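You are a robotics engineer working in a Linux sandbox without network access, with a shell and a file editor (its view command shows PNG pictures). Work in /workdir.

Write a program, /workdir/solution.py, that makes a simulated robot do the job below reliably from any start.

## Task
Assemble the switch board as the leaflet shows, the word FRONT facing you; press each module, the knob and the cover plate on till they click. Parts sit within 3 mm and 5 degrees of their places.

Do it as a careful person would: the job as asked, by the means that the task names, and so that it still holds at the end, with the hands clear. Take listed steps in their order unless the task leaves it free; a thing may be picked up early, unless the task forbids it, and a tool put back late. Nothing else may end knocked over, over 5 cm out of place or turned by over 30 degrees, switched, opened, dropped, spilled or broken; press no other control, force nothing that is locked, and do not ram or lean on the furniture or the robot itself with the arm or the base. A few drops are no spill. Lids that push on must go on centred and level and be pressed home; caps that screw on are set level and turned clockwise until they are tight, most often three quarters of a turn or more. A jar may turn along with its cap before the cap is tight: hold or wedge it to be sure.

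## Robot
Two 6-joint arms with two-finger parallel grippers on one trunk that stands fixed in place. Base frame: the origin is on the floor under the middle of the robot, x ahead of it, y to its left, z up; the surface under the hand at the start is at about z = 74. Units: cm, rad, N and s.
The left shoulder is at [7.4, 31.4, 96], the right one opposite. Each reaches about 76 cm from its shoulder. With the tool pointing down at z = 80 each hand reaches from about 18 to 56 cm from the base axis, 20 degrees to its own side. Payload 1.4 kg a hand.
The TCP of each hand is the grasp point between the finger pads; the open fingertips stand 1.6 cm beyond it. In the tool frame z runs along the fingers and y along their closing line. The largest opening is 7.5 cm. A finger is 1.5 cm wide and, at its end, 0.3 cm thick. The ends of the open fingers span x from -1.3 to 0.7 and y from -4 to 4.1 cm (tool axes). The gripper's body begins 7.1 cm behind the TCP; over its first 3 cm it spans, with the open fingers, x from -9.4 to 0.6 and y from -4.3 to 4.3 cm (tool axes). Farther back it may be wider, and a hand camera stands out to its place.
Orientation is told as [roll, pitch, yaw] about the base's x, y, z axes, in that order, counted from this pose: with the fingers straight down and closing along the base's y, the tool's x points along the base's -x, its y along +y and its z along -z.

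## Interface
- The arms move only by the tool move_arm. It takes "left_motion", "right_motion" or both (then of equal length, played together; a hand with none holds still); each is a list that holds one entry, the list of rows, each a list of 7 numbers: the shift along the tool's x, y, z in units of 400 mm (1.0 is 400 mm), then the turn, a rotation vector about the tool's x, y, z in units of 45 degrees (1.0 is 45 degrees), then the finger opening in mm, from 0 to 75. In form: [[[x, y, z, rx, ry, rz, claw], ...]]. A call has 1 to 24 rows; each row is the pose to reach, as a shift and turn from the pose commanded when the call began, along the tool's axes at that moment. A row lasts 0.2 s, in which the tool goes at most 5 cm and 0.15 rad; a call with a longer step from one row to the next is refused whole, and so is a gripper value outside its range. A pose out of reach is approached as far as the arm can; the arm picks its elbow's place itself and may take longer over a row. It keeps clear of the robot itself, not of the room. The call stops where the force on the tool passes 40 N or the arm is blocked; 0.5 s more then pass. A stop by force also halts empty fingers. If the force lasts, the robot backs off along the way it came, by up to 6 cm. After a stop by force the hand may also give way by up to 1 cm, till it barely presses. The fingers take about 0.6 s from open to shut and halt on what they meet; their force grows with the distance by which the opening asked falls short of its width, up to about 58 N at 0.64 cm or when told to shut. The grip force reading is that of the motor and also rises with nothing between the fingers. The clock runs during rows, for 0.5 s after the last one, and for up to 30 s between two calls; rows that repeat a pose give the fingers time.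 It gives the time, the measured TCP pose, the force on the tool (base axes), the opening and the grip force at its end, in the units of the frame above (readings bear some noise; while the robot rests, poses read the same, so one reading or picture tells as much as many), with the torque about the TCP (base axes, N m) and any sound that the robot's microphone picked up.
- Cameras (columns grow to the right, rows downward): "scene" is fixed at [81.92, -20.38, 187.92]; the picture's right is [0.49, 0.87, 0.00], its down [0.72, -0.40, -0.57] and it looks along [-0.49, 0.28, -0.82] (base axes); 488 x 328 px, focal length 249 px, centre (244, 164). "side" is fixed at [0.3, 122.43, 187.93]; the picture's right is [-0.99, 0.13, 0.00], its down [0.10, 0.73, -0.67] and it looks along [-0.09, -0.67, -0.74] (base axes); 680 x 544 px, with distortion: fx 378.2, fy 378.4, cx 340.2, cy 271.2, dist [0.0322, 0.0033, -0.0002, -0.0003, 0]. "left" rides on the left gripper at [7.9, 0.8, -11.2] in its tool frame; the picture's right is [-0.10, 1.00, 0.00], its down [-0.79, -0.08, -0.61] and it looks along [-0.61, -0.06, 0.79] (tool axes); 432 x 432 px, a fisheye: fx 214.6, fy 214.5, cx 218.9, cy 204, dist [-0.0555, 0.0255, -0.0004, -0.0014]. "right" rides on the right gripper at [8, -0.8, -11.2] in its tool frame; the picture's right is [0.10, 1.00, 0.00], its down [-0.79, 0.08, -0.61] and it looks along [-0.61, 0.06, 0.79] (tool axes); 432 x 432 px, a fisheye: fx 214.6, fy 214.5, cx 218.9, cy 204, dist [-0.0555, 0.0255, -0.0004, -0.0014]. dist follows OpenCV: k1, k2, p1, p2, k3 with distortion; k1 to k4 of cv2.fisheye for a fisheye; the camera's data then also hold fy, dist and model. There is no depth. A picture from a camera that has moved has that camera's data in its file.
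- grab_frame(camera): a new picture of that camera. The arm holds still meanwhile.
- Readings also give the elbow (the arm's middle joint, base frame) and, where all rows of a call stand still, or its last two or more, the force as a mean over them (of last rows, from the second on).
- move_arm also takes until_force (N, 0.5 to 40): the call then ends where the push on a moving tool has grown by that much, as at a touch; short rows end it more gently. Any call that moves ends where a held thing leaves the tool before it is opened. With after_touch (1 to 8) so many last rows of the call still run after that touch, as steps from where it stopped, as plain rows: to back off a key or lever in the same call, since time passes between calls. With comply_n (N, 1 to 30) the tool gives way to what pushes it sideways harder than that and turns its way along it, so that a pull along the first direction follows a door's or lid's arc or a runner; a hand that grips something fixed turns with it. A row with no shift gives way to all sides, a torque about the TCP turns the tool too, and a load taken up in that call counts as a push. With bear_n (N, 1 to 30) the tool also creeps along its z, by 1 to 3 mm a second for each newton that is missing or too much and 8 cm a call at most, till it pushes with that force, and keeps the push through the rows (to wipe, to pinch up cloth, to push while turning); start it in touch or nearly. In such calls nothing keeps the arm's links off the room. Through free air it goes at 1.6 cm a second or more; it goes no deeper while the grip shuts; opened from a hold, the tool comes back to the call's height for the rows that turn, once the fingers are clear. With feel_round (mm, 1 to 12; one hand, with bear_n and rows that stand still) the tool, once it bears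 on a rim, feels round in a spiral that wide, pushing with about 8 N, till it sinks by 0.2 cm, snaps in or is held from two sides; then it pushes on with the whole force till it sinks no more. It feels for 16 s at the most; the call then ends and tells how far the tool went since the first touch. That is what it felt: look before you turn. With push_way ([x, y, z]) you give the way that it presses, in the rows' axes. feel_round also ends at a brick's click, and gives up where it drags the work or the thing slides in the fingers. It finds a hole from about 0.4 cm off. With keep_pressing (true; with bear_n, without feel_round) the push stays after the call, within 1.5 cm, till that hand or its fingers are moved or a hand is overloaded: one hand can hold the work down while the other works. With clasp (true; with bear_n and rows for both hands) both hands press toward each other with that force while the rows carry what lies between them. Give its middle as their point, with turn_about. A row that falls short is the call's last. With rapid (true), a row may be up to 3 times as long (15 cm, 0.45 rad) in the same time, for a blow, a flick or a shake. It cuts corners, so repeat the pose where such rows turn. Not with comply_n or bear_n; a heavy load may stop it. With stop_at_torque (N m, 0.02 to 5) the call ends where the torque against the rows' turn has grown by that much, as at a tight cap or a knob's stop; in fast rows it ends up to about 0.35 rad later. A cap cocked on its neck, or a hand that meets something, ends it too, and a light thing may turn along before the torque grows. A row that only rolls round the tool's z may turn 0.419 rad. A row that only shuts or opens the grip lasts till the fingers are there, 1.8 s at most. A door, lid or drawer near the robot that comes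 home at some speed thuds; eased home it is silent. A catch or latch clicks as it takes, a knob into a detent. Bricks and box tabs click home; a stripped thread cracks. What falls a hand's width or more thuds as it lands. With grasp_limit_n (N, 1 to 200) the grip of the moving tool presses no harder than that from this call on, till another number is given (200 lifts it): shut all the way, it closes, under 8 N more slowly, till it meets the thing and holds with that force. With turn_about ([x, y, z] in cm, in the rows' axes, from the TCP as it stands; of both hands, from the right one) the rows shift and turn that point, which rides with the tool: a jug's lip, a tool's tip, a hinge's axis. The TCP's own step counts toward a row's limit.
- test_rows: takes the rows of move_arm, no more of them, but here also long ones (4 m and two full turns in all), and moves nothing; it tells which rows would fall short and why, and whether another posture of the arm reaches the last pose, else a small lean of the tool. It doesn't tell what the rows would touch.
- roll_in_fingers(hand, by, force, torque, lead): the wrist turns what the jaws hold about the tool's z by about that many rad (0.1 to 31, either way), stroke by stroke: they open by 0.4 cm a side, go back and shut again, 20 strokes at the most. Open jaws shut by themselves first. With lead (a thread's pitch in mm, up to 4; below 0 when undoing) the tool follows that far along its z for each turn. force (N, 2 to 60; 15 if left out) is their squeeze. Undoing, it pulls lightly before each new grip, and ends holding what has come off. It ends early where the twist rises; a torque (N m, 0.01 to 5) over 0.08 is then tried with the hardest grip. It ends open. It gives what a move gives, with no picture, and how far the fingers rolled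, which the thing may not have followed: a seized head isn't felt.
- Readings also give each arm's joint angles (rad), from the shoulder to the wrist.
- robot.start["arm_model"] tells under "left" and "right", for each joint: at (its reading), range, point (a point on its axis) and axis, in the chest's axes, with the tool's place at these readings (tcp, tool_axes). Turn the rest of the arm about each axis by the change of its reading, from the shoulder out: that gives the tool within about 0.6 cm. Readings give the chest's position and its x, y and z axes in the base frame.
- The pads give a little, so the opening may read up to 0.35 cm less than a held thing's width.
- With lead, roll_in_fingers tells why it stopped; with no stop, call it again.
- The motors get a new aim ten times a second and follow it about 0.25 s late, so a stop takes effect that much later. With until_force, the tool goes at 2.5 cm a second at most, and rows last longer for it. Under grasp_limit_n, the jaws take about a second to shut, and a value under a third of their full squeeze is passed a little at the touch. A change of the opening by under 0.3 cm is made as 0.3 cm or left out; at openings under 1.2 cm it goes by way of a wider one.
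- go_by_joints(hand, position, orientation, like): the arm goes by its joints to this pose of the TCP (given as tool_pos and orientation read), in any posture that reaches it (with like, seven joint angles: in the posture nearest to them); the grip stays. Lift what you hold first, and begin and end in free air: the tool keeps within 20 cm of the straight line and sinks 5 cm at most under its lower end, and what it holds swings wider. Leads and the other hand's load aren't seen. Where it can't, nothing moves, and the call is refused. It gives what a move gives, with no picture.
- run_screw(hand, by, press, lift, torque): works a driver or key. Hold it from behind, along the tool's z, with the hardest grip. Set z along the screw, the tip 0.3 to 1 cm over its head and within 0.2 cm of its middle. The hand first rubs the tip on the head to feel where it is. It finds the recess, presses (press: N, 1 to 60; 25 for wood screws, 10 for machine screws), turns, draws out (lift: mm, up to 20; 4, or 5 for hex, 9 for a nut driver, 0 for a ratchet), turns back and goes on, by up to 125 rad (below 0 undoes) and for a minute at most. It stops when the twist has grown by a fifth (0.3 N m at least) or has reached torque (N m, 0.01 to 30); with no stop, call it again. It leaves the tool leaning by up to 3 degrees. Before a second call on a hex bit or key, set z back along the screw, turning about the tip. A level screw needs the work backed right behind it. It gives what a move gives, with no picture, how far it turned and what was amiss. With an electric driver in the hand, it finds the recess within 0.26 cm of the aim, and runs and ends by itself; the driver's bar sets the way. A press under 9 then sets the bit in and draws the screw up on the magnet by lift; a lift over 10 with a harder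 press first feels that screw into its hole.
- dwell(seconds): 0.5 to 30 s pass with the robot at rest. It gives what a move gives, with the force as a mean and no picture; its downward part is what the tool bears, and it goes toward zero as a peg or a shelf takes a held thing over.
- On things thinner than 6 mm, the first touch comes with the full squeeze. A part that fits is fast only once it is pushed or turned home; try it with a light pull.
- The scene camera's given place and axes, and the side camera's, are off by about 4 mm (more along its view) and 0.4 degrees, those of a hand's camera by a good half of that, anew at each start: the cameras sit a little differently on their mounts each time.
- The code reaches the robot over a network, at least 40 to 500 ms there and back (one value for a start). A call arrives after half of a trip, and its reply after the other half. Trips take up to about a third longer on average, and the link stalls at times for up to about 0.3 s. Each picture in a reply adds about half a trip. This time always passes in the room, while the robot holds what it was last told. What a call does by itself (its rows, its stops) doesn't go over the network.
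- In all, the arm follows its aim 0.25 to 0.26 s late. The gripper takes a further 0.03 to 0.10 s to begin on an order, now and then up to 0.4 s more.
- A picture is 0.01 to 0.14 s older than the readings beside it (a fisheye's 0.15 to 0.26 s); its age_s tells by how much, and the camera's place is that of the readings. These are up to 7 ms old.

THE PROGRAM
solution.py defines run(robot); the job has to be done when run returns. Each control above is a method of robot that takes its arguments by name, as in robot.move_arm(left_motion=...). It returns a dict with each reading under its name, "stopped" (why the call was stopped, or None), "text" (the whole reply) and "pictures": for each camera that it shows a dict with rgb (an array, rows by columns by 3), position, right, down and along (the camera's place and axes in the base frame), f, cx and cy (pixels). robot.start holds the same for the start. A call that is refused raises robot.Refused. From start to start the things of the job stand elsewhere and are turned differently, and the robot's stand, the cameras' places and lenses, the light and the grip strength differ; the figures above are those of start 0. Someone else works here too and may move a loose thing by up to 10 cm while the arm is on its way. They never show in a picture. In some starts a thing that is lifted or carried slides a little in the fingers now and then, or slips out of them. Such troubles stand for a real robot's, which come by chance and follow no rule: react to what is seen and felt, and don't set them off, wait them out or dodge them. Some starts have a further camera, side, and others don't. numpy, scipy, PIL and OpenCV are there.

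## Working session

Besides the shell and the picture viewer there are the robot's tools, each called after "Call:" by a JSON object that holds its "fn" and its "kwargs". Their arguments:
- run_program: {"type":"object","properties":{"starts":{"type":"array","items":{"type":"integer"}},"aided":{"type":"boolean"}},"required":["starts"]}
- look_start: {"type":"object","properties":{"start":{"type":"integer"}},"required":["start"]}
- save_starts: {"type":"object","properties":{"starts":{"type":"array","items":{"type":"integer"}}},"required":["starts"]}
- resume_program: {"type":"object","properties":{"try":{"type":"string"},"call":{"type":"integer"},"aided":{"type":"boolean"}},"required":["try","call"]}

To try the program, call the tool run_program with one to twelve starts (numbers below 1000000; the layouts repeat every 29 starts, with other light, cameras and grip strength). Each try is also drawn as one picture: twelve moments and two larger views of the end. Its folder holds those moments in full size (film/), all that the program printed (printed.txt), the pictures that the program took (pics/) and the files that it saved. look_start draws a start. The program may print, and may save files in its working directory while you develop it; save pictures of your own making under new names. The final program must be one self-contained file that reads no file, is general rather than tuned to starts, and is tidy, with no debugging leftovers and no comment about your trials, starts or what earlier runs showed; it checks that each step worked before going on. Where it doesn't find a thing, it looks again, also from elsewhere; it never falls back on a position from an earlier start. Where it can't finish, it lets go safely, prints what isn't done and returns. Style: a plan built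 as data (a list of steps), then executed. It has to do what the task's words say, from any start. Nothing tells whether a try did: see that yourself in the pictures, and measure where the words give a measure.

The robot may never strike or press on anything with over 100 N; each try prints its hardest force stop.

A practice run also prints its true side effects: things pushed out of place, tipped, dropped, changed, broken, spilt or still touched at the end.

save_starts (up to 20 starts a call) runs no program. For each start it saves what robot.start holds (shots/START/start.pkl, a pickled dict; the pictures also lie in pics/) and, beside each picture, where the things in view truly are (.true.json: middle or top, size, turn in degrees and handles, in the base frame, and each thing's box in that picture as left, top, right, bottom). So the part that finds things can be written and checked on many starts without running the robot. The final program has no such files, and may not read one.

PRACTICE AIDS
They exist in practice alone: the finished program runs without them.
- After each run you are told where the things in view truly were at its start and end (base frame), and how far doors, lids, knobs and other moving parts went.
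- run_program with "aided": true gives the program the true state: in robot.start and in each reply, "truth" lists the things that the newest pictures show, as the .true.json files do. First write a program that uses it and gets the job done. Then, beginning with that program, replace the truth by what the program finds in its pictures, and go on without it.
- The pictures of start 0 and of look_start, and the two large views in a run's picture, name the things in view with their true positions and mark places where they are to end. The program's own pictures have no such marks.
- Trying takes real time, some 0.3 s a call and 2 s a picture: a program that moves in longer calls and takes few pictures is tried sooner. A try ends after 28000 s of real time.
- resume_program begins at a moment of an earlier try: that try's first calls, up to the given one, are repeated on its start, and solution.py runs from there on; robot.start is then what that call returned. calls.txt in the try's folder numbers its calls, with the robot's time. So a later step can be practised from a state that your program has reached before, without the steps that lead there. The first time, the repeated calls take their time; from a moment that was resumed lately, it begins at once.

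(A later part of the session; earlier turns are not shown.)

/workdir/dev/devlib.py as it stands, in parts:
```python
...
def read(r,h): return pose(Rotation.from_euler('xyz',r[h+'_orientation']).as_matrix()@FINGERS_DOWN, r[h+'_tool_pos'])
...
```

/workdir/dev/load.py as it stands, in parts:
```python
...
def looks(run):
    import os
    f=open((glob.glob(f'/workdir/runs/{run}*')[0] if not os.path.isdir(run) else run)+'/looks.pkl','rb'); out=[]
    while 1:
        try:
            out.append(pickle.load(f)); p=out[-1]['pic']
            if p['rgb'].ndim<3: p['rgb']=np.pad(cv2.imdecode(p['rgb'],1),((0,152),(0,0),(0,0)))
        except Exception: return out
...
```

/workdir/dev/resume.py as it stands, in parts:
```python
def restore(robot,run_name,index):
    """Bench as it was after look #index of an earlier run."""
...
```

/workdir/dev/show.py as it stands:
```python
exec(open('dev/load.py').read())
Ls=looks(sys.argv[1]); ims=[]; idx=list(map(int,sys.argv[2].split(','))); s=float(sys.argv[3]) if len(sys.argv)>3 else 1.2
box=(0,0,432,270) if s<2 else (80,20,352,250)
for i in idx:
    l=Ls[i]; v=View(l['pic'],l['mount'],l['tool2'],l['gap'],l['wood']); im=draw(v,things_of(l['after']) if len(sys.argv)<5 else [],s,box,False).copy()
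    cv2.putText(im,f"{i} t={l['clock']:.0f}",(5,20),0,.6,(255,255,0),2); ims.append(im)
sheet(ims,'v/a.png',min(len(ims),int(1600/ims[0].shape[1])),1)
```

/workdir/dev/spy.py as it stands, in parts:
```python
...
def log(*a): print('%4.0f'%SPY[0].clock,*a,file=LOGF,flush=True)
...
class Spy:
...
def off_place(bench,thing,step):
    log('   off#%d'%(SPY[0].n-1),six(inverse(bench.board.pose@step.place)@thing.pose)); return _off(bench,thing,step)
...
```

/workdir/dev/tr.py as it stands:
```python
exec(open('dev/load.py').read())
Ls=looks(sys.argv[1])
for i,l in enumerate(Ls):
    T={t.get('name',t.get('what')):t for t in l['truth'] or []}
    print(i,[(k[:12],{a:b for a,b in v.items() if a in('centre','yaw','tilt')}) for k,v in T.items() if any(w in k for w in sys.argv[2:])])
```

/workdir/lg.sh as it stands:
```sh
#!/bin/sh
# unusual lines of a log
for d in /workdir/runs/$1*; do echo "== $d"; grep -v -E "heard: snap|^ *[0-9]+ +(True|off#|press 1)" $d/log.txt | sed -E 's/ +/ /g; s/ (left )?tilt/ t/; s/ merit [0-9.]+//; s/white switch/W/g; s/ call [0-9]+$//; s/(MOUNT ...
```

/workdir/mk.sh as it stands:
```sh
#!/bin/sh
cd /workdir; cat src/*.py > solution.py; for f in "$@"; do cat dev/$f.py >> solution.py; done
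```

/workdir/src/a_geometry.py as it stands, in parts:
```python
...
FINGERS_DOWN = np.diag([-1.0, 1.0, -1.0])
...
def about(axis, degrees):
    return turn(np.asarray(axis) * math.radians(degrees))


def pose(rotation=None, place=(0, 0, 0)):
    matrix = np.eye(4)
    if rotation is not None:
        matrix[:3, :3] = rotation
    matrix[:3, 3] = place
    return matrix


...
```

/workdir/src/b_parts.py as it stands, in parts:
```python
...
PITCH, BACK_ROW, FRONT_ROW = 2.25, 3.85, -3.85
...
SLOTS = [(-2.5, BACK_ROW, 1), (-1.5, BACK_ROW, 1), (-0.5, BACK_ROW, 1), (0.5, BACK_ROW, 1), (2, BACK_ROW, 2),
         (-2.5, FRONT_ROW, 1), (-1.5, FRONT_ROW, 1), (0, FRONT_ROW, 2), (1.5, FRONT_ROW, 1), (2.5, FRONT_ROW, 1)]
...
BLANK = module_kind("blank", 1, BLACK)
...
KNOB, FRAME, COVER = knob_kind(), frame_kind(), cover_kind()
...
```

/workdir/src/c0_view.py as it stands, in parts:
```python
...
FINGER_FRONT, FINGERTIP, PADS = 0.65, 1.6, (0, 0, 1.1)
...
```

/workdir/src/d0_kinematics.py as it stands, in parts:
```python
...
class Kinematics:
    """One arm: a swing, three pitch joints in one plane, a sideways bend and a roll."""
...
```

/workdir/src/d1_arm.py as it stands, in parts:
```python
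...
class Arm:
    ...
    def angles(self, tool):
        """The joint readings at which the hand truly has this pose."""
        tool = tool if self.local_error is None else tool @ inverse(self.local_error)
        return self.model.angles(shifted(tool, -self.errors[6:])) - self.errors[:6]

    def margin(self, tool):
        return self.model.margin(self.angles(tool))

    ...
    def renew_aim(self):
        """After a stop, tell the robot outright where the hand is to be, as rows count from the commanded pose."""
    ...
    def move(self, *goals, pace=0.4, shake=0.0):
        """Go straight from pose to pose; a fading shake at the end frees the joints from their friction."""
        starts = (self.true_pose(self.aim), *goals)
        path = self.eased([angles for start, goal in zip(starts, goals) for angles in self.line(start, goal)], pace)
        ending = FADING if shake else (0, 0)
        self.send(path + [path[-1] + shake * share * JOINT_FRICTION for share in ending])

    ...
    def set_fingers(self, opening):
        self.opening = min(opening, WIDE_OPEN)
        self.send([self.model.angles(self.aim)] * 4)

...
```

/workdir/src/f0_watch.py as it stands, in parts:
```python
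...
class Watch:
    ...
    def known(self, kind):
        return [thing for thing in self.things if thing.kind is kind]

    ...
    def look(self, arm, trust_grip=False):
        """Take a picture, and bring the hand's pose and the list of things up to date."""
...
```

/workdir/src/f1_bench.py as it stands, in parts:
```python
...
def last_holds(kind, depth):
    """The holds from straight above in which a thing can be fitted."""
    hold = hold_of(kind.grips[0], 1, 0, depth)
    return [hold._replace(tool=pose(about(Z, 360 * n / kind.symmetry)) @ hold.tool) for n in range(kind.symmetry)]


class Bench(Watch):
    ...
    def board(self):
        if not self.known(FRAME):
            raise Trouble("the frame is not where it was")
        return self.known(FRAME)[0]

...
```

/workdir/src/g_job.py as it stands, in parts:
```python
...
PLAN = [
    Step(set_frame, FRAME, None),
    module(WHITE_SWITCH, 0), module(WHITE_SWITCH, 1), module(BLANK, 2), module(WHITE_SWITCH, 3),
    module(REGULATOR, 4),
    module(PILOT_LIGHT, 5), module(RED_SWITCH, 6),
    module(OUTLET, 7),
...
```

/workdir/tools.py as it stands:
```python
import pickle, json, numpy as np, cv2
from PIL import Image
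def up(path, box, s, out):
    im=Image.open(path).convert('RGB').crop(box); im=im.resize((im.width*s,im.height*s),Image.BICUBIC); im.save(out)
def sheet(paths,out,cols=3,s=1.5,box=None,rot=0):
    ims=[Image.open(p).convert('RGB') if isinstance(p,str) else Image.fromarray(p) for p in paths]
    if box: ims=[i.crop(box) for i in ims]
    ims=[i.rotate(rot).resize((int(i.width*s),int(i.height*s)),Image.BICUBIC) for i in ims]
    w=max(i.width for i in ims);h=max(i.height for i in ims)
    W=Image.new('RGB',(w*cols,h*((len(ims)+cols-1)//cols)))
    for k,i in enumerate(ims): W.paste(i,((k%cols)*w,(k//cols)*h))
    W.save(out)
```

Call:
{"fn": "run_program", "kwargs": {"starts": [64,80,89,91]}}

```text
start 64: the program ran to its end; ended at 1523 s after 711 calls; force stops 0; side effects: none; picture: runs/023_start64/film.png
truly, at the start (base frame, cm): switch board frame middle [56.3, -11.1, 76.0], turned 0.0 degrees; white switch module middle [51.1, 26.8, 75.5], turned -93.0 degrees; white switch module middle [44.6, 25.8, 76.1], turned -90.0 degrees; black blank module middle [44.6, 13.8, 76.0], turned -90.0 degrees; white switch module middle [60.9, 6.1, 75.5], turned -165.0 degrees; fan regulator module middle [61.0, 24.8, 76.5], turned -90.0 degrees; green pilot light module middle [43.5, 6.5, 75.4], turned 76.0 degrees; red switch module middle [52.1, 14.4, 75.5], turned 75.0 degrees; three-pin outlet module middle [61.0, 16.3, 76.0], turned -90.0 degrees; white switch module middle [44.6, 19.8, 76.1], turned -90.0 degrees; black blank module middle [53.3, 7.4, 75.4], turned -110.0 degrees; round fan knob middle [56.5, 32.2, 74.8], turned 157.0 degrees; brown cover plate middle [52.8, -37.3, 76.6], turned -96.0 degrees; yellow t-shirt middle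 [40.4, 66.7, 76.8], its own corners (two of the hem, then the upper outer ends) [[38.1, 61.6, 74.1], [32.6, 71.8, 74.2], [32.2, 71.1, 74.2], [45.1, 64.3, 74.1]], the middle of its top edge [46.2, 71.5, 74.5], 19% lying open; cover tray middle [52.8, -37.3, 75.1], turned -96.0 degrees; module tray middle [52.8, 16.8, 74.7], turned -90.0 degrees
truly, at the end (base frame, cm): switch board frame middle [30.6, 2.8, 76.0], turned -90.0 degrees; white switch module middle [34.4, 1.6, 77.6], turned 89.0 degrees; white switch module middle [34.4, 6.1, 77.6], turned 89.0 degrees; black blank module middle [34.4, 3.9, 77.4], turned -91.0 degrees; white switch module middle [26.6, -0.6, 77.6], turned 89.0 degrees; fan regulator module middle [34.4, -1.7, 78.0], turned 90.0 degrees; green pilot light module middle [26.7, 8.5, 77.5], turned 90.0 degrees; red switch module middle [26.7, 6.2, 77.6], turned 89.0 degrees; three-pin outlet module middle [26.7, 2.8, 77.5], turned -90.0 degrees; white switch module middle [34.5, 8.4, 77.6], turned 90.0 degrees; black blank module middle [26.7, -2.8, 77.4], turned 89.0 degrees; round fan knob middle [34.4, -1.7, 80.0], turned -40.0 degrees; brown cover plate middle [30.7, 2.5, 79.4], turned -91.0 degrees; yellow t-shirt middle [40.4, 66.7, 76.8], its own corners (two of the hem, then the upper outer ends) [[38.1, 61.6, 74.1], [32.6, 71.8, 74.2], [32.2, 71.1, 74.2], [45.1, 64.3, 74.1]], the middle of its top edge [46.2, 71.5, 74.5], 19% lying open; cover tray middle [52.8, -37.3, 75.1], turned -96.0 degrees; module tray middle [52.8, 16.8, 74.7], turned -90.0 degrees
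Stopped, as the cover did not click. Not done: cover

start 80: the program ran to its end; ended at 672 s after 338 calls; force stops 0; side effects: none; picture: runs/023_start80/film.png
truly, at the start (base frame, cm): switch board frame middle [53.5, -10.2, 76.0], turned 164.0 degrees; white switch module middle [52.8, 19.8, 76.1], turned -90.0 degrees; white switch module middle [40.2, 32.4, 75.1], turned -84.0 degrees; black blank module middle [44.5, 5.7, 75.4], turned 93.0 degrees; white switch module middle [52.8, 7.8, 76.1], turned -90.0 degrees; fan regulator module middle [61.0, 24.8, 76.5], turned -90.0 degrees; green pilot light module middle [61.7, 11.4, 75.4], turned -89.0 degrees; red switch module middle [49.6, 12.1, 75.5], turned 96.0 degrees; three-pin outlet module middle [61.0, 16.3, 76.0], turned -90.0 degrees; white switch module middle [45.3, 16.3, 75.5], turned -60.0 degrees; black blank module middle [49.7, 27.8, 75.4], turned 77.0 degrees; round fan knob middle [61.0, 7.8, 75.2], turned -90.0 degrees; brown cover plate middle [53.3, -36.6, 76.6], turned -88.0 degrees; yellow t-shirt middle [40.4, 66.7, 76.8], its own corners (two of the hem, then the upper outer ends) [[38.1, 61.6, 74.1], [32.6, 71.8, 74.2], [32.2, 71.1, 74.2], [45.1, 64.3, 74.1]], the middle of its top edge [46.2, 71.5, 74.5], 19% lying open; cover tray middle [53.3, -36.6, 75.1], turned -88.0 degrees; module tray middle [52.8, 16.8, 74.7], turned -90.0 degrees
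truly, at the end (base frame, cm): switch board frame middle [31.1, 2.5, 76.0], turned -90.0 degrees; white switch module middle [34.9, 8.1, 77.6], turned -90.0 degrees; white switch module middle [40.2, 32.4, 75.1], turned -84.0 degrees; black blank module middle [34.9, 3.6, 77.4], turned 90.0 degrees; white switch module middle [34.9, 1.4, 77.6], turned -90.0 degrees; fan regulator module middle [34.9, -2.0, 78.0], turned 90.0 degrees; green pilot light module middle [61.7, 11.4, 75.4], turned -89.0 degrees; red switch module middle [49.6, 12.1, 75.5], turned 96.0 degrees; three-pin outlet module middle [34.2, 50.2, 75.6], turned 0.0 degrees; white switch module middle [34.9, 5.9, 77.6], turned 90.0 degrees; black blank module middle [49.7, 27.8, 75.4], turned 77.0 degrees; round fan knob middle [61.0, 7.8, 75.2], turned -90.0 degrees; brown cover plate middle [53.3, -36.6, 76.6], turned -88.0 degrees; yellow t-shirt middle [40.4, 66.7, 76.8], its own corners (two of the hem, then the upper outer ends) [[38.1, 61.6, 74.1], [32.6, 71.8, 74.2], [32.2, 71.1, 74.2], [45.1, 64.3, 74.1]], the middle of its top edge [46.2, 71.5, 74.5], 19% lying open; cover tray middle [53.3, -36.6, 75.1], turned -88.0 degrees; module tray middle [52.8, 16.8, 74.7], turned -90.0 degrees
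Stopped, as there is no way to take the pilot light. Not done: pilot light, red switch, outlet, white switch, blank, knob, cover

start 89: the program ran to its end; ended at 1392 s after 704 calls; force stops 1, the hardest at 40 N; side effects: none; picture: runs/023_start89/film.png
truly, at the start (base frame, cm): switch board frame middle [53.0, -7.8, 76.0], turned -81.0 degrees; white switch module middle [49.9, 26.6, 75.5], turned -4.0 degrees; white switch module middle [45.1, 26.6, 76.1], turned -91.0 degrees; black blank module middle [60.8, 10.5, 75.4], turned 107.0 degrees; white switch module middle [49.0, 7.5, 75.5], turned -24.0 degrees; fan regulator module middle [60.3, 24.1, 76.5], turned -74.0 degrees; green pilot light module middle [46.5, 14.4, 75.4], turned -24.0 degrees; red switch module middle [53.2, 16.7, 75.5], turned -66.0 degrees; three-pin outlet module middle [61.3, 16.7, 76.0], turned -91.0 degrees; white switch module middle [44.9, 20.6, 76.1], turned -91.0 degrees; black blank module middle [43.4, 9.0, 75.4], turned 70.0 degrees; round fan knob middle [62.7, 5.4, 75.2], turned 159.0 degrees; brown cover plate middle [52.7, -33.4, 76.6], turned -88.0 degrees; yellow t-shirt middle [40.4, 66.7, 76.8], its own corners (two of the hem, then the upper outer ends) [[38.1, 61.6, 74.1], [32.6, 71.8, 74.2], [32.2, 71.1, 74.2], [45.1, 64.3, 74.1]], the middle of its top edge [46.2, 71.5, 74.5], 19% lying open; cover tray middle [52.7, -33.4, 75.1], turned -88.0 degrees
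truly, at the end (base frame, cm): switch board frame middle [30.0, 1.9, 76.0], turned -91.0 degrees; white switch module middle [33.9, 0.7, 77.6], turned 89.0 degrees; white switch module middle [34.0, 5.2, 77.6], turned 89.0 degrees; black blank module middle [33.9, 3.0, 77.5], turned 88.0 degrees; white switch module middle [26.2, -1.4, 77.6], turned 89.0 degrees; fan regulator module middle [33.8, -2.6, 78.0], turned 89.0 degrees; green pilot light module middle [26.3, 7.6, 77.4], turned 89.0 degrees; red switch module middle [26.3, 5.4, 77.5], turned 88.0 degrees; three-pin outlet module middle [26.2, 2.0, 77.5], turned -91.0 degrees; white switch module middle [34.0, 7.5, 77.6], turned -92.0 degrees; black blank module middle [32.4, 30.1, 75.6], turned 90.0 degrees; round fan knob middle [62.7, 5.4, 75.2], turned 159.0 degrees; brown cover plate middle [52.7, -33.4, 76.6], turned -88.0 degrees; yellow t-shirt middle [40.4, 66.7, 76.8], its own corners (two of the hem, then the upper outer ends) [[38.1, 61.6, 74.1], [32.6, 71.8, 74.2], [32.2, 71.1, 74.2], [45.1, 64.3, 74.1]], the middle of its top edge [46.2, 71.5, 74.5], 19% lying open; cover tray middle [52.7, -33.4, 75.1], turned -88.0 degrees; module tray middle [53.1, 17.4, 74.7], turned -91.0 degrees
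Stopped, as the blank could not be got hold of. Not done: blank, knob, cover

start 91: the program ran to its end; ended at 1539 s after 709 calls; force stops 0; side effects: none; picture: runs/023_start91/film.png
truly, at the start (base frame, cm): switch board frame middle [56.9, -0.3, 76.0], turned 174.0 degrees; white switch module middle [45.4, 22.7, 75.5], turned 69.0 degrees; white switch module middle [53.9, 29.7, 75.5], turned 55.0 degrees; black blank module middle [53.9, 14.4, 75.4], turned -57.0 degrees; white switch module middle [48.3, 14.7, 75.5], turned 177.0 degrees; fan regulator module middle [60.6, 33.0, 76.5], turned -92.0 degrees; green pilot light module middle [42.6, 14.7, 75.4], turned 86.0 degrees; red switch module middle [52.0, 22.3, 76.1], turned -92.0 degrees; three-pin outlet module middle [60.3, 24.5, 76.0], turned -92.0 degrees; white switch module middle [42.2, 29.3, 75.5], turned -172.0 degrees; black blank module middle [52.4, 34.3, 76.0], turned -92.0 degrees; round fan knob middle [60.1, 16.0, 75.2], turned -92.0 degrees; brown cover plate middle [52.8, -24.2, 76.6], turned -90.0 degrees; cover tray middle [52.8, -24.2, 75.1], turned -90.0 degrees; yellow t-shirt middle [40.4, 76.7, 76.8], its own corners (two of the hem, then the upper outer ends) [[38.1, 71.6, 74.1], [32.6, 81.8, 74.2], [32.2, 81.1, 74.2], [45.1, 74.3, 74.1]], the middle of its top edge [46.2, 81.5, 74.5], 19% lying open; module tray middle [52.1, 25.3, 74.7], turned -92.0 degrees
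truly, at the end (base frame, cm): switch board frame middle [30.8, 1.9, 76.0], turned -90.0 degrees; white switch module middle [34.5, 7.5, 77.6], turned 91.0 degrees; white switch module middle [34.6, 0.8, 77.6], turned 90.0 degrees; black blank module middle [26.9, -3.8, 77.4], turned 91.0 degrees; white switch module middle [26.9, -1.5, 77.6], turned 90.0 degrees; fan regulator module middle [34.6, -2.6, 78.0], turned 90.0 degrees; green pilot light module middle [26.8, 7.4, 77.4], turned 91.0 degrees; red switch module middle [26.8, 5.2, 77.6], turned 91.0 degrees; three-pin outlet module middle [26.9, 1.8, 77.5], turned -90.0 degrees; white switch module middle [34.6, 5.3, 77.6], turned 90.0 degrees; black blank module middle [34.6, 3.0, 77.4], turned 91.0 degrees; round fan knob middle [34.6, -2.6, 80.0], turned -4.0 degrees; brown cover plate middle [30.8, 1.9, 78.4], turned 90.0 degrees; module tray middle [52.1, 25.3, 74.7], turned -92.0 degrees; cover tray middle [52.8, -24.2, 75.1], turned -90.0 degrees; yellow t-shirt middle [40.4, 76.7, 76.8], its own corners (two of the hem, then the upper outer ends) [[38.1, 71.6, 74.1], [32.6, 81.8, 74.2], [32.2, 81.1, 74.2], [45.1, 74.3, 74.1]], the middle of its top edge [46.2, 81.5, 74.5], 19% lying open
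The switch board is assembled.
```

```bash
cd /workdir; ./lg.sh 023 'look|TROUBLE|False|RECOVER|END|call|grab' 130 | grep -v 'look#[0-5] ' | head -70
```

```text
== /workdir/runs/023_start64
 80 look#12 hand 0.3 0.6 -pilot light[43. 7.] +pilot light[42. 10.]
1405 call 662 stopped in row 4 (right hand): the arm was blocked (hand on something outside); the commanded pose is now the measur
1405 TROUBLE the right arm was stopped short
1409 TROUBLE the cover did not click
1409 RECOVER #214
1439 call 676 stopped in row 4 (right hand): the arm was blocked (hand on something outside); the commanded pose is now the measur
1439 TROUBLE the right arm was stopped short
1443 TROUBLE the cover did not click
1443 RECOVER #215
1473 call 690 stopped in row 4 (right hand): the arm was blocked (hand on something outside); the commanded pose is now the measur
1473 TROUBLE the right arm was stopped short
1477 TROUBLE the cover did not click
1477 RECOVER #216
1507 call 704 stopped in row 4 (right hand): the arm was blocked (hand on something outside); the commanded pose is now the measur
1507 TROUBLE the right arm was stopped short
1511 TROUBLE the cover did not click
1511 RECOVER #217
1522 END cpu 65
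== /workdir/runs/023_start80
 66 look#8 hand 0.2 0.4 -fan regulator[61. 16.] +outlet[61. 16.]
 608 TROUBLE there is no way to take the pilot light
 608 RECOVER #106
 627 TROUBLE there is no way to take the pilot light
 627 RECOVER #108
 645 TROUBLE there is no way to take the pilot light
 645 RECOVER #110
 663 TROUBLE there is no way to take the pilot light
 663 RECOVER #112
 672 END cpu 96
== /workdir/runs/023_start89
 58 look#10 hand 0.3 1.1 -blank[44. 9.] +blank[43. 11.]
 352 TROUBLE the left arm was stopped short
 462 look#74 hand 0.2 0.4 -fan regulator[61. 24.]
 462 False 6.68 
 472 look#75 hand 0.1 0.3 +fan regulator[56. 25.]
1099 TROUBLE a pose is out of the left arm's reach
1099 RECOVER #186
1099 TROUBLE a pose is out of the left arm's reach
1102 False 6.68 
1105 False 6.68 
1107 False 6.68 
1110 False 6.68 
1112 False 6.68 
1115 False 6.68 
1117 False 6.68 
1120 False 6.68 
1120 TROUBLE the blank could not be got hold of
1120 RECOVER #194
1141 look#195 hand 0.1 0.1 -blank[33. 30.]
1161 look#200 hand 0.1 0.4 +blank[29. -4.]
1181 look#201 hand 0.3 0.4 -blank[29. -4.]
1181 False 6.75 
1196 look#202 hand 0.2 0.3 +blank[28. -3.]
1201 look#203 hand 0.1 0.4 -blank[28. -3.]
1201 False 6.68 
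1205 look#204 hand 0.1 0.3 +blank[28. -3.]
1223 False 6.65 
1225 look#209 hand 0.1 0.2 -blank[28. -3.]
1225 False 6.65 
1230 look#210 hand 0.1 0.3 +blank[28. -3.]
1247 look#214 hand 0.1 0.3 -blank[28. -3.]
1247 False 6.68 
1252 look#215 hand 0.1 0.2 +blank[28. -3.]
1256 look#216 hand 0.1 0.3 -blank[28. -3.]
1256 False 6.68 
1261 look#217 hand 0.0 0.1 +blank[28. -3.]
1265 look#218 hand 0.1 0.2 -blank[28. -3.]
1265 False 6.68 
1270 look#219 hand 0.1 0.3 +blank[28. -3.]
```

```bash
cd /workdir; awk '$1>=1290' runs/023_start64/log.txt | sed -E 's/ +/ /g' | cut -c1-130 | head -30; python dev/show.py 023_start64 207,208,210,211,212,213 1.2
```

```text
1305 off#202 [ 0.03 0.01 0.18 0.2 -0.38 -0.1 ]
1311 off#202 [ 0.08 0.03 0.19 0.17 -0.35 -0.07]
1322 call 624 None ['heard: snap'] [-1.3, -0.5, 22.0]
1324 press 1 3 [ 0.08 0. -0.3 -0.16 -0.17 -0.01]
1327 MOUNT knob [ 0.04 0.03 -0.13 -0.19 -0.45 0.07] board [ 30.39 2.72 -90.93] #204 call 627
1327 pick? cover [ 53.2 -37.4 76.6] up [ 0. -0. 1.] right tilt -0 w 2.88 open 5.1 merit 6.3 last #204 call 627
1354 True 2.9 [ 0.03 -0.01 0.08 0.09 0.67 0.17]
1382 off#212 [ 0.08 0.01 1.01 -0.64 0.09 -0.36]
1388 off#212 [-0.08 0.01 1. -0.64 0.01 -0.35]
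1405 call 662 stopped in row 4 (right hand): the arm was blocked (hand on something outside); the commanded pose is now the measur
1405 TROUBLE the right arm was stopped short
1407 press 0 7 [ 0.05 0.13 -1.01 -0.12 0.19 -0.14]
1409 TROUBLE the cover did not click
1409 RECOVER #214 call 665
1412 off#213 [-0.09 -0.02 0.95 3.17 -3.68 -0.1 ]
1439 call 676 stopped in row 4 (right hand): the arm was blocked (hand on something outside); the commanded pose is now the measur
1439 TROUBLE the right arm was stopped short
1441 press 0 6 [ 0.11 0.37 -0.97 -0.52 -0.09 0.09]
1443 TROUBLE the cover did not click
1443 RECOVER #215 call 679
1446 off#214 [-0.12 -0.11 0.93 4.29 -3.78 -0.36]
1473 call 690 stopped in row 4 (right hand): the arm was blocked (hand on something outside); the commanded pose is now the measur
1473 TROUBLE the right arm was stopped short
1475 press 0 6 [ 0.11 0.44 -0.92 -0.82 0.34 0.01]
1477 TROUBLE the cover did not click
1477 RECOVER #216 call 693
1480 off#215 [-0.17 -0.11 0.94 4.21 -3.91 -0.29]
1507 call 704 stopped in row 4 (right hand): the arm was blocked (hand on something outside); the commanded pose is now the measur
1507 TROUBLE the right arm was stopped short
1508 press 0 6 [ 0.11 0.36 -0.96 -0.69 0.09 0.06]
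```

View /workdir/v/a.png

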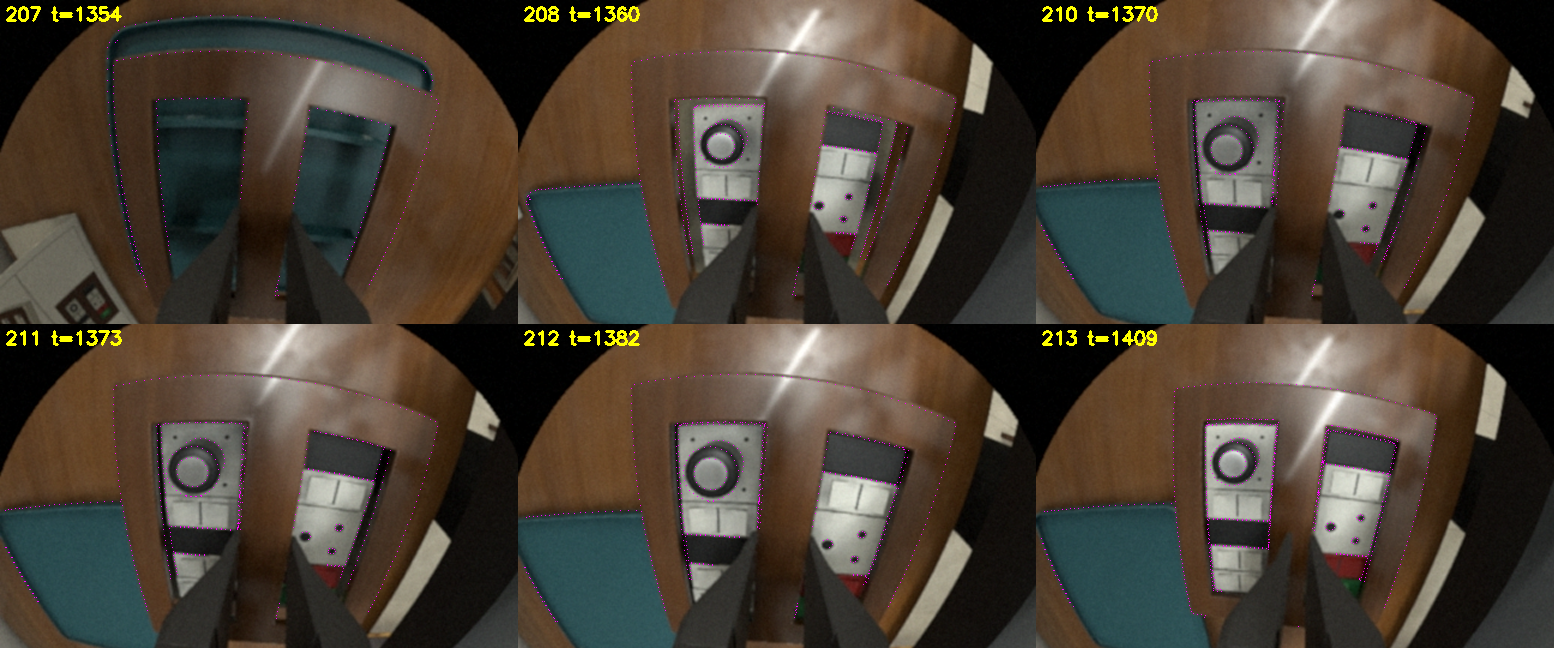

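```bash
cd /workdir && awk '($1>=325 && $1<=360) || ($1>=1030 && $1<=1145)' runs/023_start89/log.txt | sed -E 's/ +/ /g' | cut -c1-190 | head -40
```

```text
 336 off#57 [-0.01 -0.05 1.58 0.24 -0.15 0.19]
 341 off#57 [-0.03 -0.07 1.53 0.3 -0.05 0.24]
 352 call 177 stopped in row 4 (left hand): the force on the tool passed its limit at 40 N (the readings are from after the stop); the commanded pose is now the measured one ['heard: snap', 
 352 TROUBLE the left arm was stopped short
 353 press 1 3 [-0.11 0.03 -0.28 -0.16 -0.26 0.01]
 355 MOUNT blank [ 0.06 -0.02 -0.01 0.71 -1.69 0.25] board [ 31.87 2.07 -90.25] #59 call 180
 355 pick? white switch [32.5 30.1 75.1] up [-1. 0. 0.1] left tilt 30 w 4.5 open 6.7 merit 11.7 [32.57 30. ] #59 call 180
1035 pick? blank [32.6 29.7 75. ] up [-1. -0. 0.1] left tilt 30 w 4.5 open 6.7 merit 11.6 [32.68 30. ] #173 call 535
1052 True 4.41 [ 0.12 0. -0.05 0.17 -2.01 -0.18]
1071 pick? blank [32.9 30. 75.6] up [-0. 0. 1.] left tilt 0 w 4.5 open 6.7 merit 6.3 last #179 call 553
1086 True 4.41 [-0.18 0.04 0.14 0.1 -0.38 -0.24]
1099 TROUBLE a pose is out of the left arm's reach
1099 RECOVER #186 call 569
1099 TROUBLE a pose is out of the left arm's reach
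1099 pick? blank [27.8 -4.1 80.5] up [-0.2 -0.1 1. ] left tilt -9 w 4.5 open 6.7 merit 12.4 [32.47 30. ] #186 call 569
1102 False 6.68 
1102 pick? blank [27.9 -4.8 85.1] up [ 0.2 -0.1 1. ] left tilt -9 w 4.5 open 6.7 merit 5.9 last #187 call 571
1105 False 6.68 
1105 pick? blank [28. -4.9 89.1] up [ 0.2 -0.1 1. ] left tilt -29 w 4.5 open 6.7 merit 12.4 [32.47 30. ] #188 call 573
1107 False 6.68 
1107 pick? blank [28. -5.7 93.9] up [ 0.5 -0.1 0.9] left tilt -30 w 4.5 open 6.7 merit 6.0 last #189 call 575
1110 False 6.68 
1110 pick? blank [28.2 -6.1 98.5] up [ 0.5 -0.1 0.9] left tilt -31 w 4.5 open 6.7 merit 5.6 last #190 call 577
1112 False 6.68 
1112 pick? blank [ 28.4 -6.5 103.1] up [ 0.5 -0.1 0.8] left tilt -52 w 4.5 open 6.7 merit 12.0 [32.47 30. ] #191 call 579
1115 False 6.68 
1115 pick? blank [ 28.5 -7.2 108.3] up [ 0.8 -0.1 0.6] left tilt -53 w 4.5 open 6.7 merit 5.6 last #192 call 581
1117 False 6.68 
1117 pick? blank [ 28.5 -7.7 113. ] up [ 0.8 -0.1 0.6] left tilt -55 w 4.5 open 6.7 merit 5.2 last #193 call 583
1120 False 6.68 
1120 TROUBLE the blank could not be got hold of
1120 RECOVER #194 call 585
1141 look#195 hand 0.1 0.1 -blank[33. 30.]
```

```bash
cd /workdir && cat > dev/q.py <<'EOF'
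exec(open('dev/load.py').read())
Ls=looks('023_start89'); st=pickle.load(open('shots/1/start.pkl','rb')); K=Kinematics(st,'left')
for i in range(183,188):
    l=Ls[i]; a=K.angles(l['reading']); print(i,l['reading'][:3,3].round(1),a.round(2),'%.2f'%K.margin(a),l['errors'].round(3))
for x in (28,30,32,34):
  row=[]
  for y in (0,3,6,9,12):
    F=pose(about(Z,-90),(x,y,74)); m=[]
    for c,r,_ in SLOTS:
        inw=-np.sign(r)
        for h in (2.5,4):
            T=F@pose(about(Y,12)@about(X,-6*inw),(c*PITCH,r,4+h))@last_holds(BLANK,.8)[0].tool
            a=K.angles(T); m.append((K.margin(a),np.minimum(a-K.limits[:,0],K.limits[:,1]-a).argmin()))
    KR=Kinematics(st,'right'); T=F@pose(about(Z,180)@about(Y,-4.5),(0,0,8.5))@last_holds(COVER,.1)[0].tool
    row.append('%.2f j%d R%.2f'%(*min(m),KR.margin(KR.angles(T))))
  print(x,row)
EOF
python dev/q.py; for r in 021_start61 021_start63 023_start91; do grep -A8 'pick? cover' runs/$r/log.txt | grep -E 'off#|press' | cut -c1-80; done
```

```text
183 [28.1 -2.3 84.6] [ 1.02  1.03  0.9   1.51  1.56 -0.55] 0.03 [ 0.01  0.    0.01 -0.08  0.03  0.01 -1.15 -0.5   0.79]
184 [28.2 -2.6 83.9] [ 1.03  1.08  0.84  1.53  1.56 -0.55] 0.01 [ 0.01  0.    0.01 -0.08  0.03  0.01 -1.15 -0.48  0.81]
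185 [28.3 -2.7 83.2] [ 1.02  1.09  0.85  1.51  1.56 -0.55] 0.02 [ 0.01  0.    0.01 -0.08  0.03  0.01 -1.15 -0.48  0.81]
186 [28.2 -2.6 87.2] [ 0.95  0.67  1.35  1.13  1.37 -0.6 ] 0.41 [ 0.01  0.    0.01 -0.08  0.03  0.01 -1.15 -0.48  0.81]
187 [28.2 -2.7 91.3] [ 0.95  0.65  1.22  1.27  1.37 -0.6 ] 0.27 [ 0.01  0.    0.01 -0.08  0.03  0.01 -1.15 -0.48  0.81]
28 ['0.02 j3 R0.67', '0.15 j3 R0.61', '0.25 j3 R0.55', '0.32 j3 R0.46', '0.39 j3 R0.34']
30 ['-0.05 j3 R0.64', '0.11 j3 R0.58', '0.22 j3 R0.51', '0.30 j3 R0.42', '0.36 j3 R0.24']
32 ['-0.16 j3 R0.61', '0.06 j3 R0.55', '0.18 j3 R0.47', '0.27 j3 R0.37', '0.34 j3 R0.06']
34 ['-0.26 j2 R0.58', '0.00 j3 R0.51', '0.14 j3 R0.43', '0.23 j3 R0.30', '0.30 j3 R-0.26']
1156    off#198 [-0.09 -0.39  1.03 -0.1  -0.11 -0.17]
1161    off#198 [-0.04 -0.37  1.1  -0.15 -0.23 -0.26]
1176 press 1 4 [ 0.25  0.2  -0.45 -0.06  0.52  0.04]
1508    off#228 [ 0.01  0.1   0.62 -0.69  0.82 -0.46]
1514    off#228 [-0.07 -0.19  0.64 -0.73  0.79 -0.6 ]
1528 press 1 3 [ 0.13  0.2   0.18 -0.31  0.18  0.1 ]
```

```bash
cd /workdir && cat > dev/x1.py <<'EOF'

def run(robot):
    robot=Spy(robot); B=restore(robot,'023_start64',213)
    arm=B.right; step=PLAN[-1]; thing=B.known(COVER)[0]
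    arm.aim_is_sure=False; arm.renew_aim()
    B.look(arm); off_place(B,thing,step)
    def at(x,y,z): return B.board.pose@step.place@pose(FINGERS_DOWN,(x,y,FINGERTIP+z))
    arm.set_fingers(0)
    for (ex,ey) in ((-9.4-.7,0),(0,8.5+.55),(0,-8.5-.55),(9.4+.7,0)):
        d=np.sign([ex,ey]); e=np.array([ex,ey])
        arm.move(at(*(e+1.5*d),4.5),pace=.8); arm.move(at(*(e+1.5*d),0),shake=.5)
        arm.move(at(*(e-.4*d),0),pace=.1,shake=.6); log('force',arm.reply['right_ft_force'])
        arm.move(at(*(e+1.5*d),0),at(*(e+1.5*d),4.5))
        B.look(arm); off_place(B,thing,step)
EOF
./mk.sh spy resume x1
```

```text
(no output)
```

Call:
{"fn": "resume_program", "kwargs": {"try": "023_start64", "call": 665, "aided": true}}

```text
start 64: the program crashed; ended at 1463 s after 19 calls; force stops 0; side effects: none; picture: runs/024_start64/film.png
truly, at the start (base frame, cm): switch board frame middle [56.3, -11.1, 76.0], turned 0.0 degrees; white switch module middle [51.1, 26.8, 75.5], turned -93.0 degrees; white switch module middle [44.6, 25.8, 76.1], turned -90.0 degrees; black blank module middle [44.6, 13.8, 76.0], turned -90.0 degrees; white switch module middle [60.9, 6.1, 75.5], turned -165.0 degrees; fan regulator module middle [61.0, 24.8, 76.5], turned -90.0 degrees; green pilot light module middle [43.5, 6.5, 75.4], turned 76.0 degrees; red switch module middle [52.1, 14.4, 75.5], turned 75.0 degrees; three-pin outlet module middle [61.0, 16.3, 76.0], turned -90.0 degrees; white switch module middle [44.6, 19.8, 76.1], turned -90.0 degrees; black blank module middle [53.3, 7.4, 75.4], turned -110.0 degrees; round fan knob middle [56.5, 32.2, 74.8], turned 157.0 degrees; brown cover plate middle [52.8, -37.3, 76.6], turned -96.0 degrees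; yellow t-shirt middle [40.4, 66.7, 76.8], its own corners (two of the hem, then the upper outer ends) [[38.1, 61.6, 74.1], [32.6, 71.8, 74.2], [32.2, 71.1, 74.2], [45.1, 64.3, 74.1]], the middle of its top edge [46.2, 71.5, 74.5], 19% lying open; cover tray middle [52.8, -37.3, 75.1], turned -96.0 degrees; module tray middle [52.8, 16.8, 74.7], turned -90.0 degrees
truly, at the end (base frame, cm): switch board frame middle [30.5, 2.8, 76.0], turned -90.0 degrees; white switch module middle [34.4, 1.7, 77.6], turned 89.0 degrees; white switch module middle [34.4, 6.2, 77.6], turned 89.0 degrees; black blank module middle [34.4, 3.9, 77.4], turned -91.0 degrees; white switch module middle [26.6, -0.5, 77.6], turned 89.0 degrees; fan regulator module middle [34.4, -1.7, 78.0], turned 90.0 degrees; green pilot light module middle [26.7, 8.5, 77.5], turned 89.0 degrees; red switch module middle [26.7, 6.3, 77.6], turned 89.0 degrees; three-pin outlet module middle [26.7, 2.9, 77.5], turned -90.0 degrees; white switch module middle [34.5, 8.4, 77.6], turned 90.0 degrees; black blank module middle [26.7, -2.7, 77.4], turned 89.0 degrees; round fan knob middle [34.4, -1.7, 80.0], turned -40.0 degrees; brown cover plate middle [30.5, 2.9, 78.6], turned -90.0 degrees; module tray middle [52.8, 16.8, 74.7], turned -90.0 degrees; yellow t-shirt middle [40.4, 66.7, 76.8], its own corners (two of the hem, then the upper outer ends) [[38.1, 61.6, 74.1], [32.6, 71.8, 74.2], [32.2, 71.1, 74.2], [45.1, 64.3, 74.1]], the middle of its top edge [46.2, 71.5, 74.5], 19% lying open; switch board leaflet middle [80.6, -12.8, 87.3], turned -86.0 degrees
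Traceback (most recent call last):
  File "solution.py", line 1682, in run
    arm.move(at(*(e+1.5*d),4.5),pace=.8); arm.move(at(*(e+1.5*d),0),shake=.5)
    ~~~~~~~~^^^^^^^^^^^^^^^^^^^^^^^^^^^^
  File "solution.py", line 899, in move
    path = self.eased([angles for start, goal in zip(starts, goals) for angles in self.line(start, goal)], pace)
                                                                                  ~~~~~~~~~^^^^^^^^^^^^^
  File "solution.py", line 893, in line
    raise Trouble(f"a pose is out of the {self.side} arm's reach")
<run_path>.Trouble: a pose is out of the right arm's reach
```

```bash
cd /workdir && cat runs/024*/log.txt | cut -c1-160; python dev/tr.py 024 frame 'cover plate' | sed "s/'centre'//g"; python dev/show.py 024 0,1 1.8 raw
```

```text
1411    off#0 [-0.09 -0.11  0.93  4.15 -3.65 -0.18]
1426 force [-1.5, -2.2, 1.3]
1428    off#1 [-0.02  0.08  0.8   4.68 -3.52  1.63]
1441 force [-1.0, -1.5, -0.5]
1443    off#2 [-0.03 -0.01  0.48  3.68 -1.39  1.11]
1459 force [2.9, 3.0, 1.2]
1462    off#3 [ 0.01  0.23  0.08  5.   -1.43 -0.02]
1462 TROUBLE a pose is out of the right arm's reach
0 [('switch board', {: [30.5, 2.8, 76.0], 'yaw': -90.0, 'tilt': 0}), ('brown cover ', {: [30.6, 2.7, 79.4], 'yaw': -91.0, 'tilt': 5})]
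1 [('switch board', {: [30.5, 2.8, 76.0], 'yaw': -90.0, 'tilt': 0}), ('brown cover ', {: [30.5, 2.9, 78.6], 'yaw': -91.0, 'tilt': 0})]
2 [('switch board', {: [30.5, 2.8, 76.0], 'yaw': -90.0, 'tilt': 0}), ('brown cover ', {: [30.6, 2.9, 78.6], 'yaw': -90.0, 'tilt': 0})]
3 [('switch board', {: [30.5, 2.8, 76.0], 'yaw': -90.0, 'tilt': 0}), ('brown cover ', {: [30.5, 2.9, 78.6], 'yaw': -90.0, 'tilt': 0})]
```

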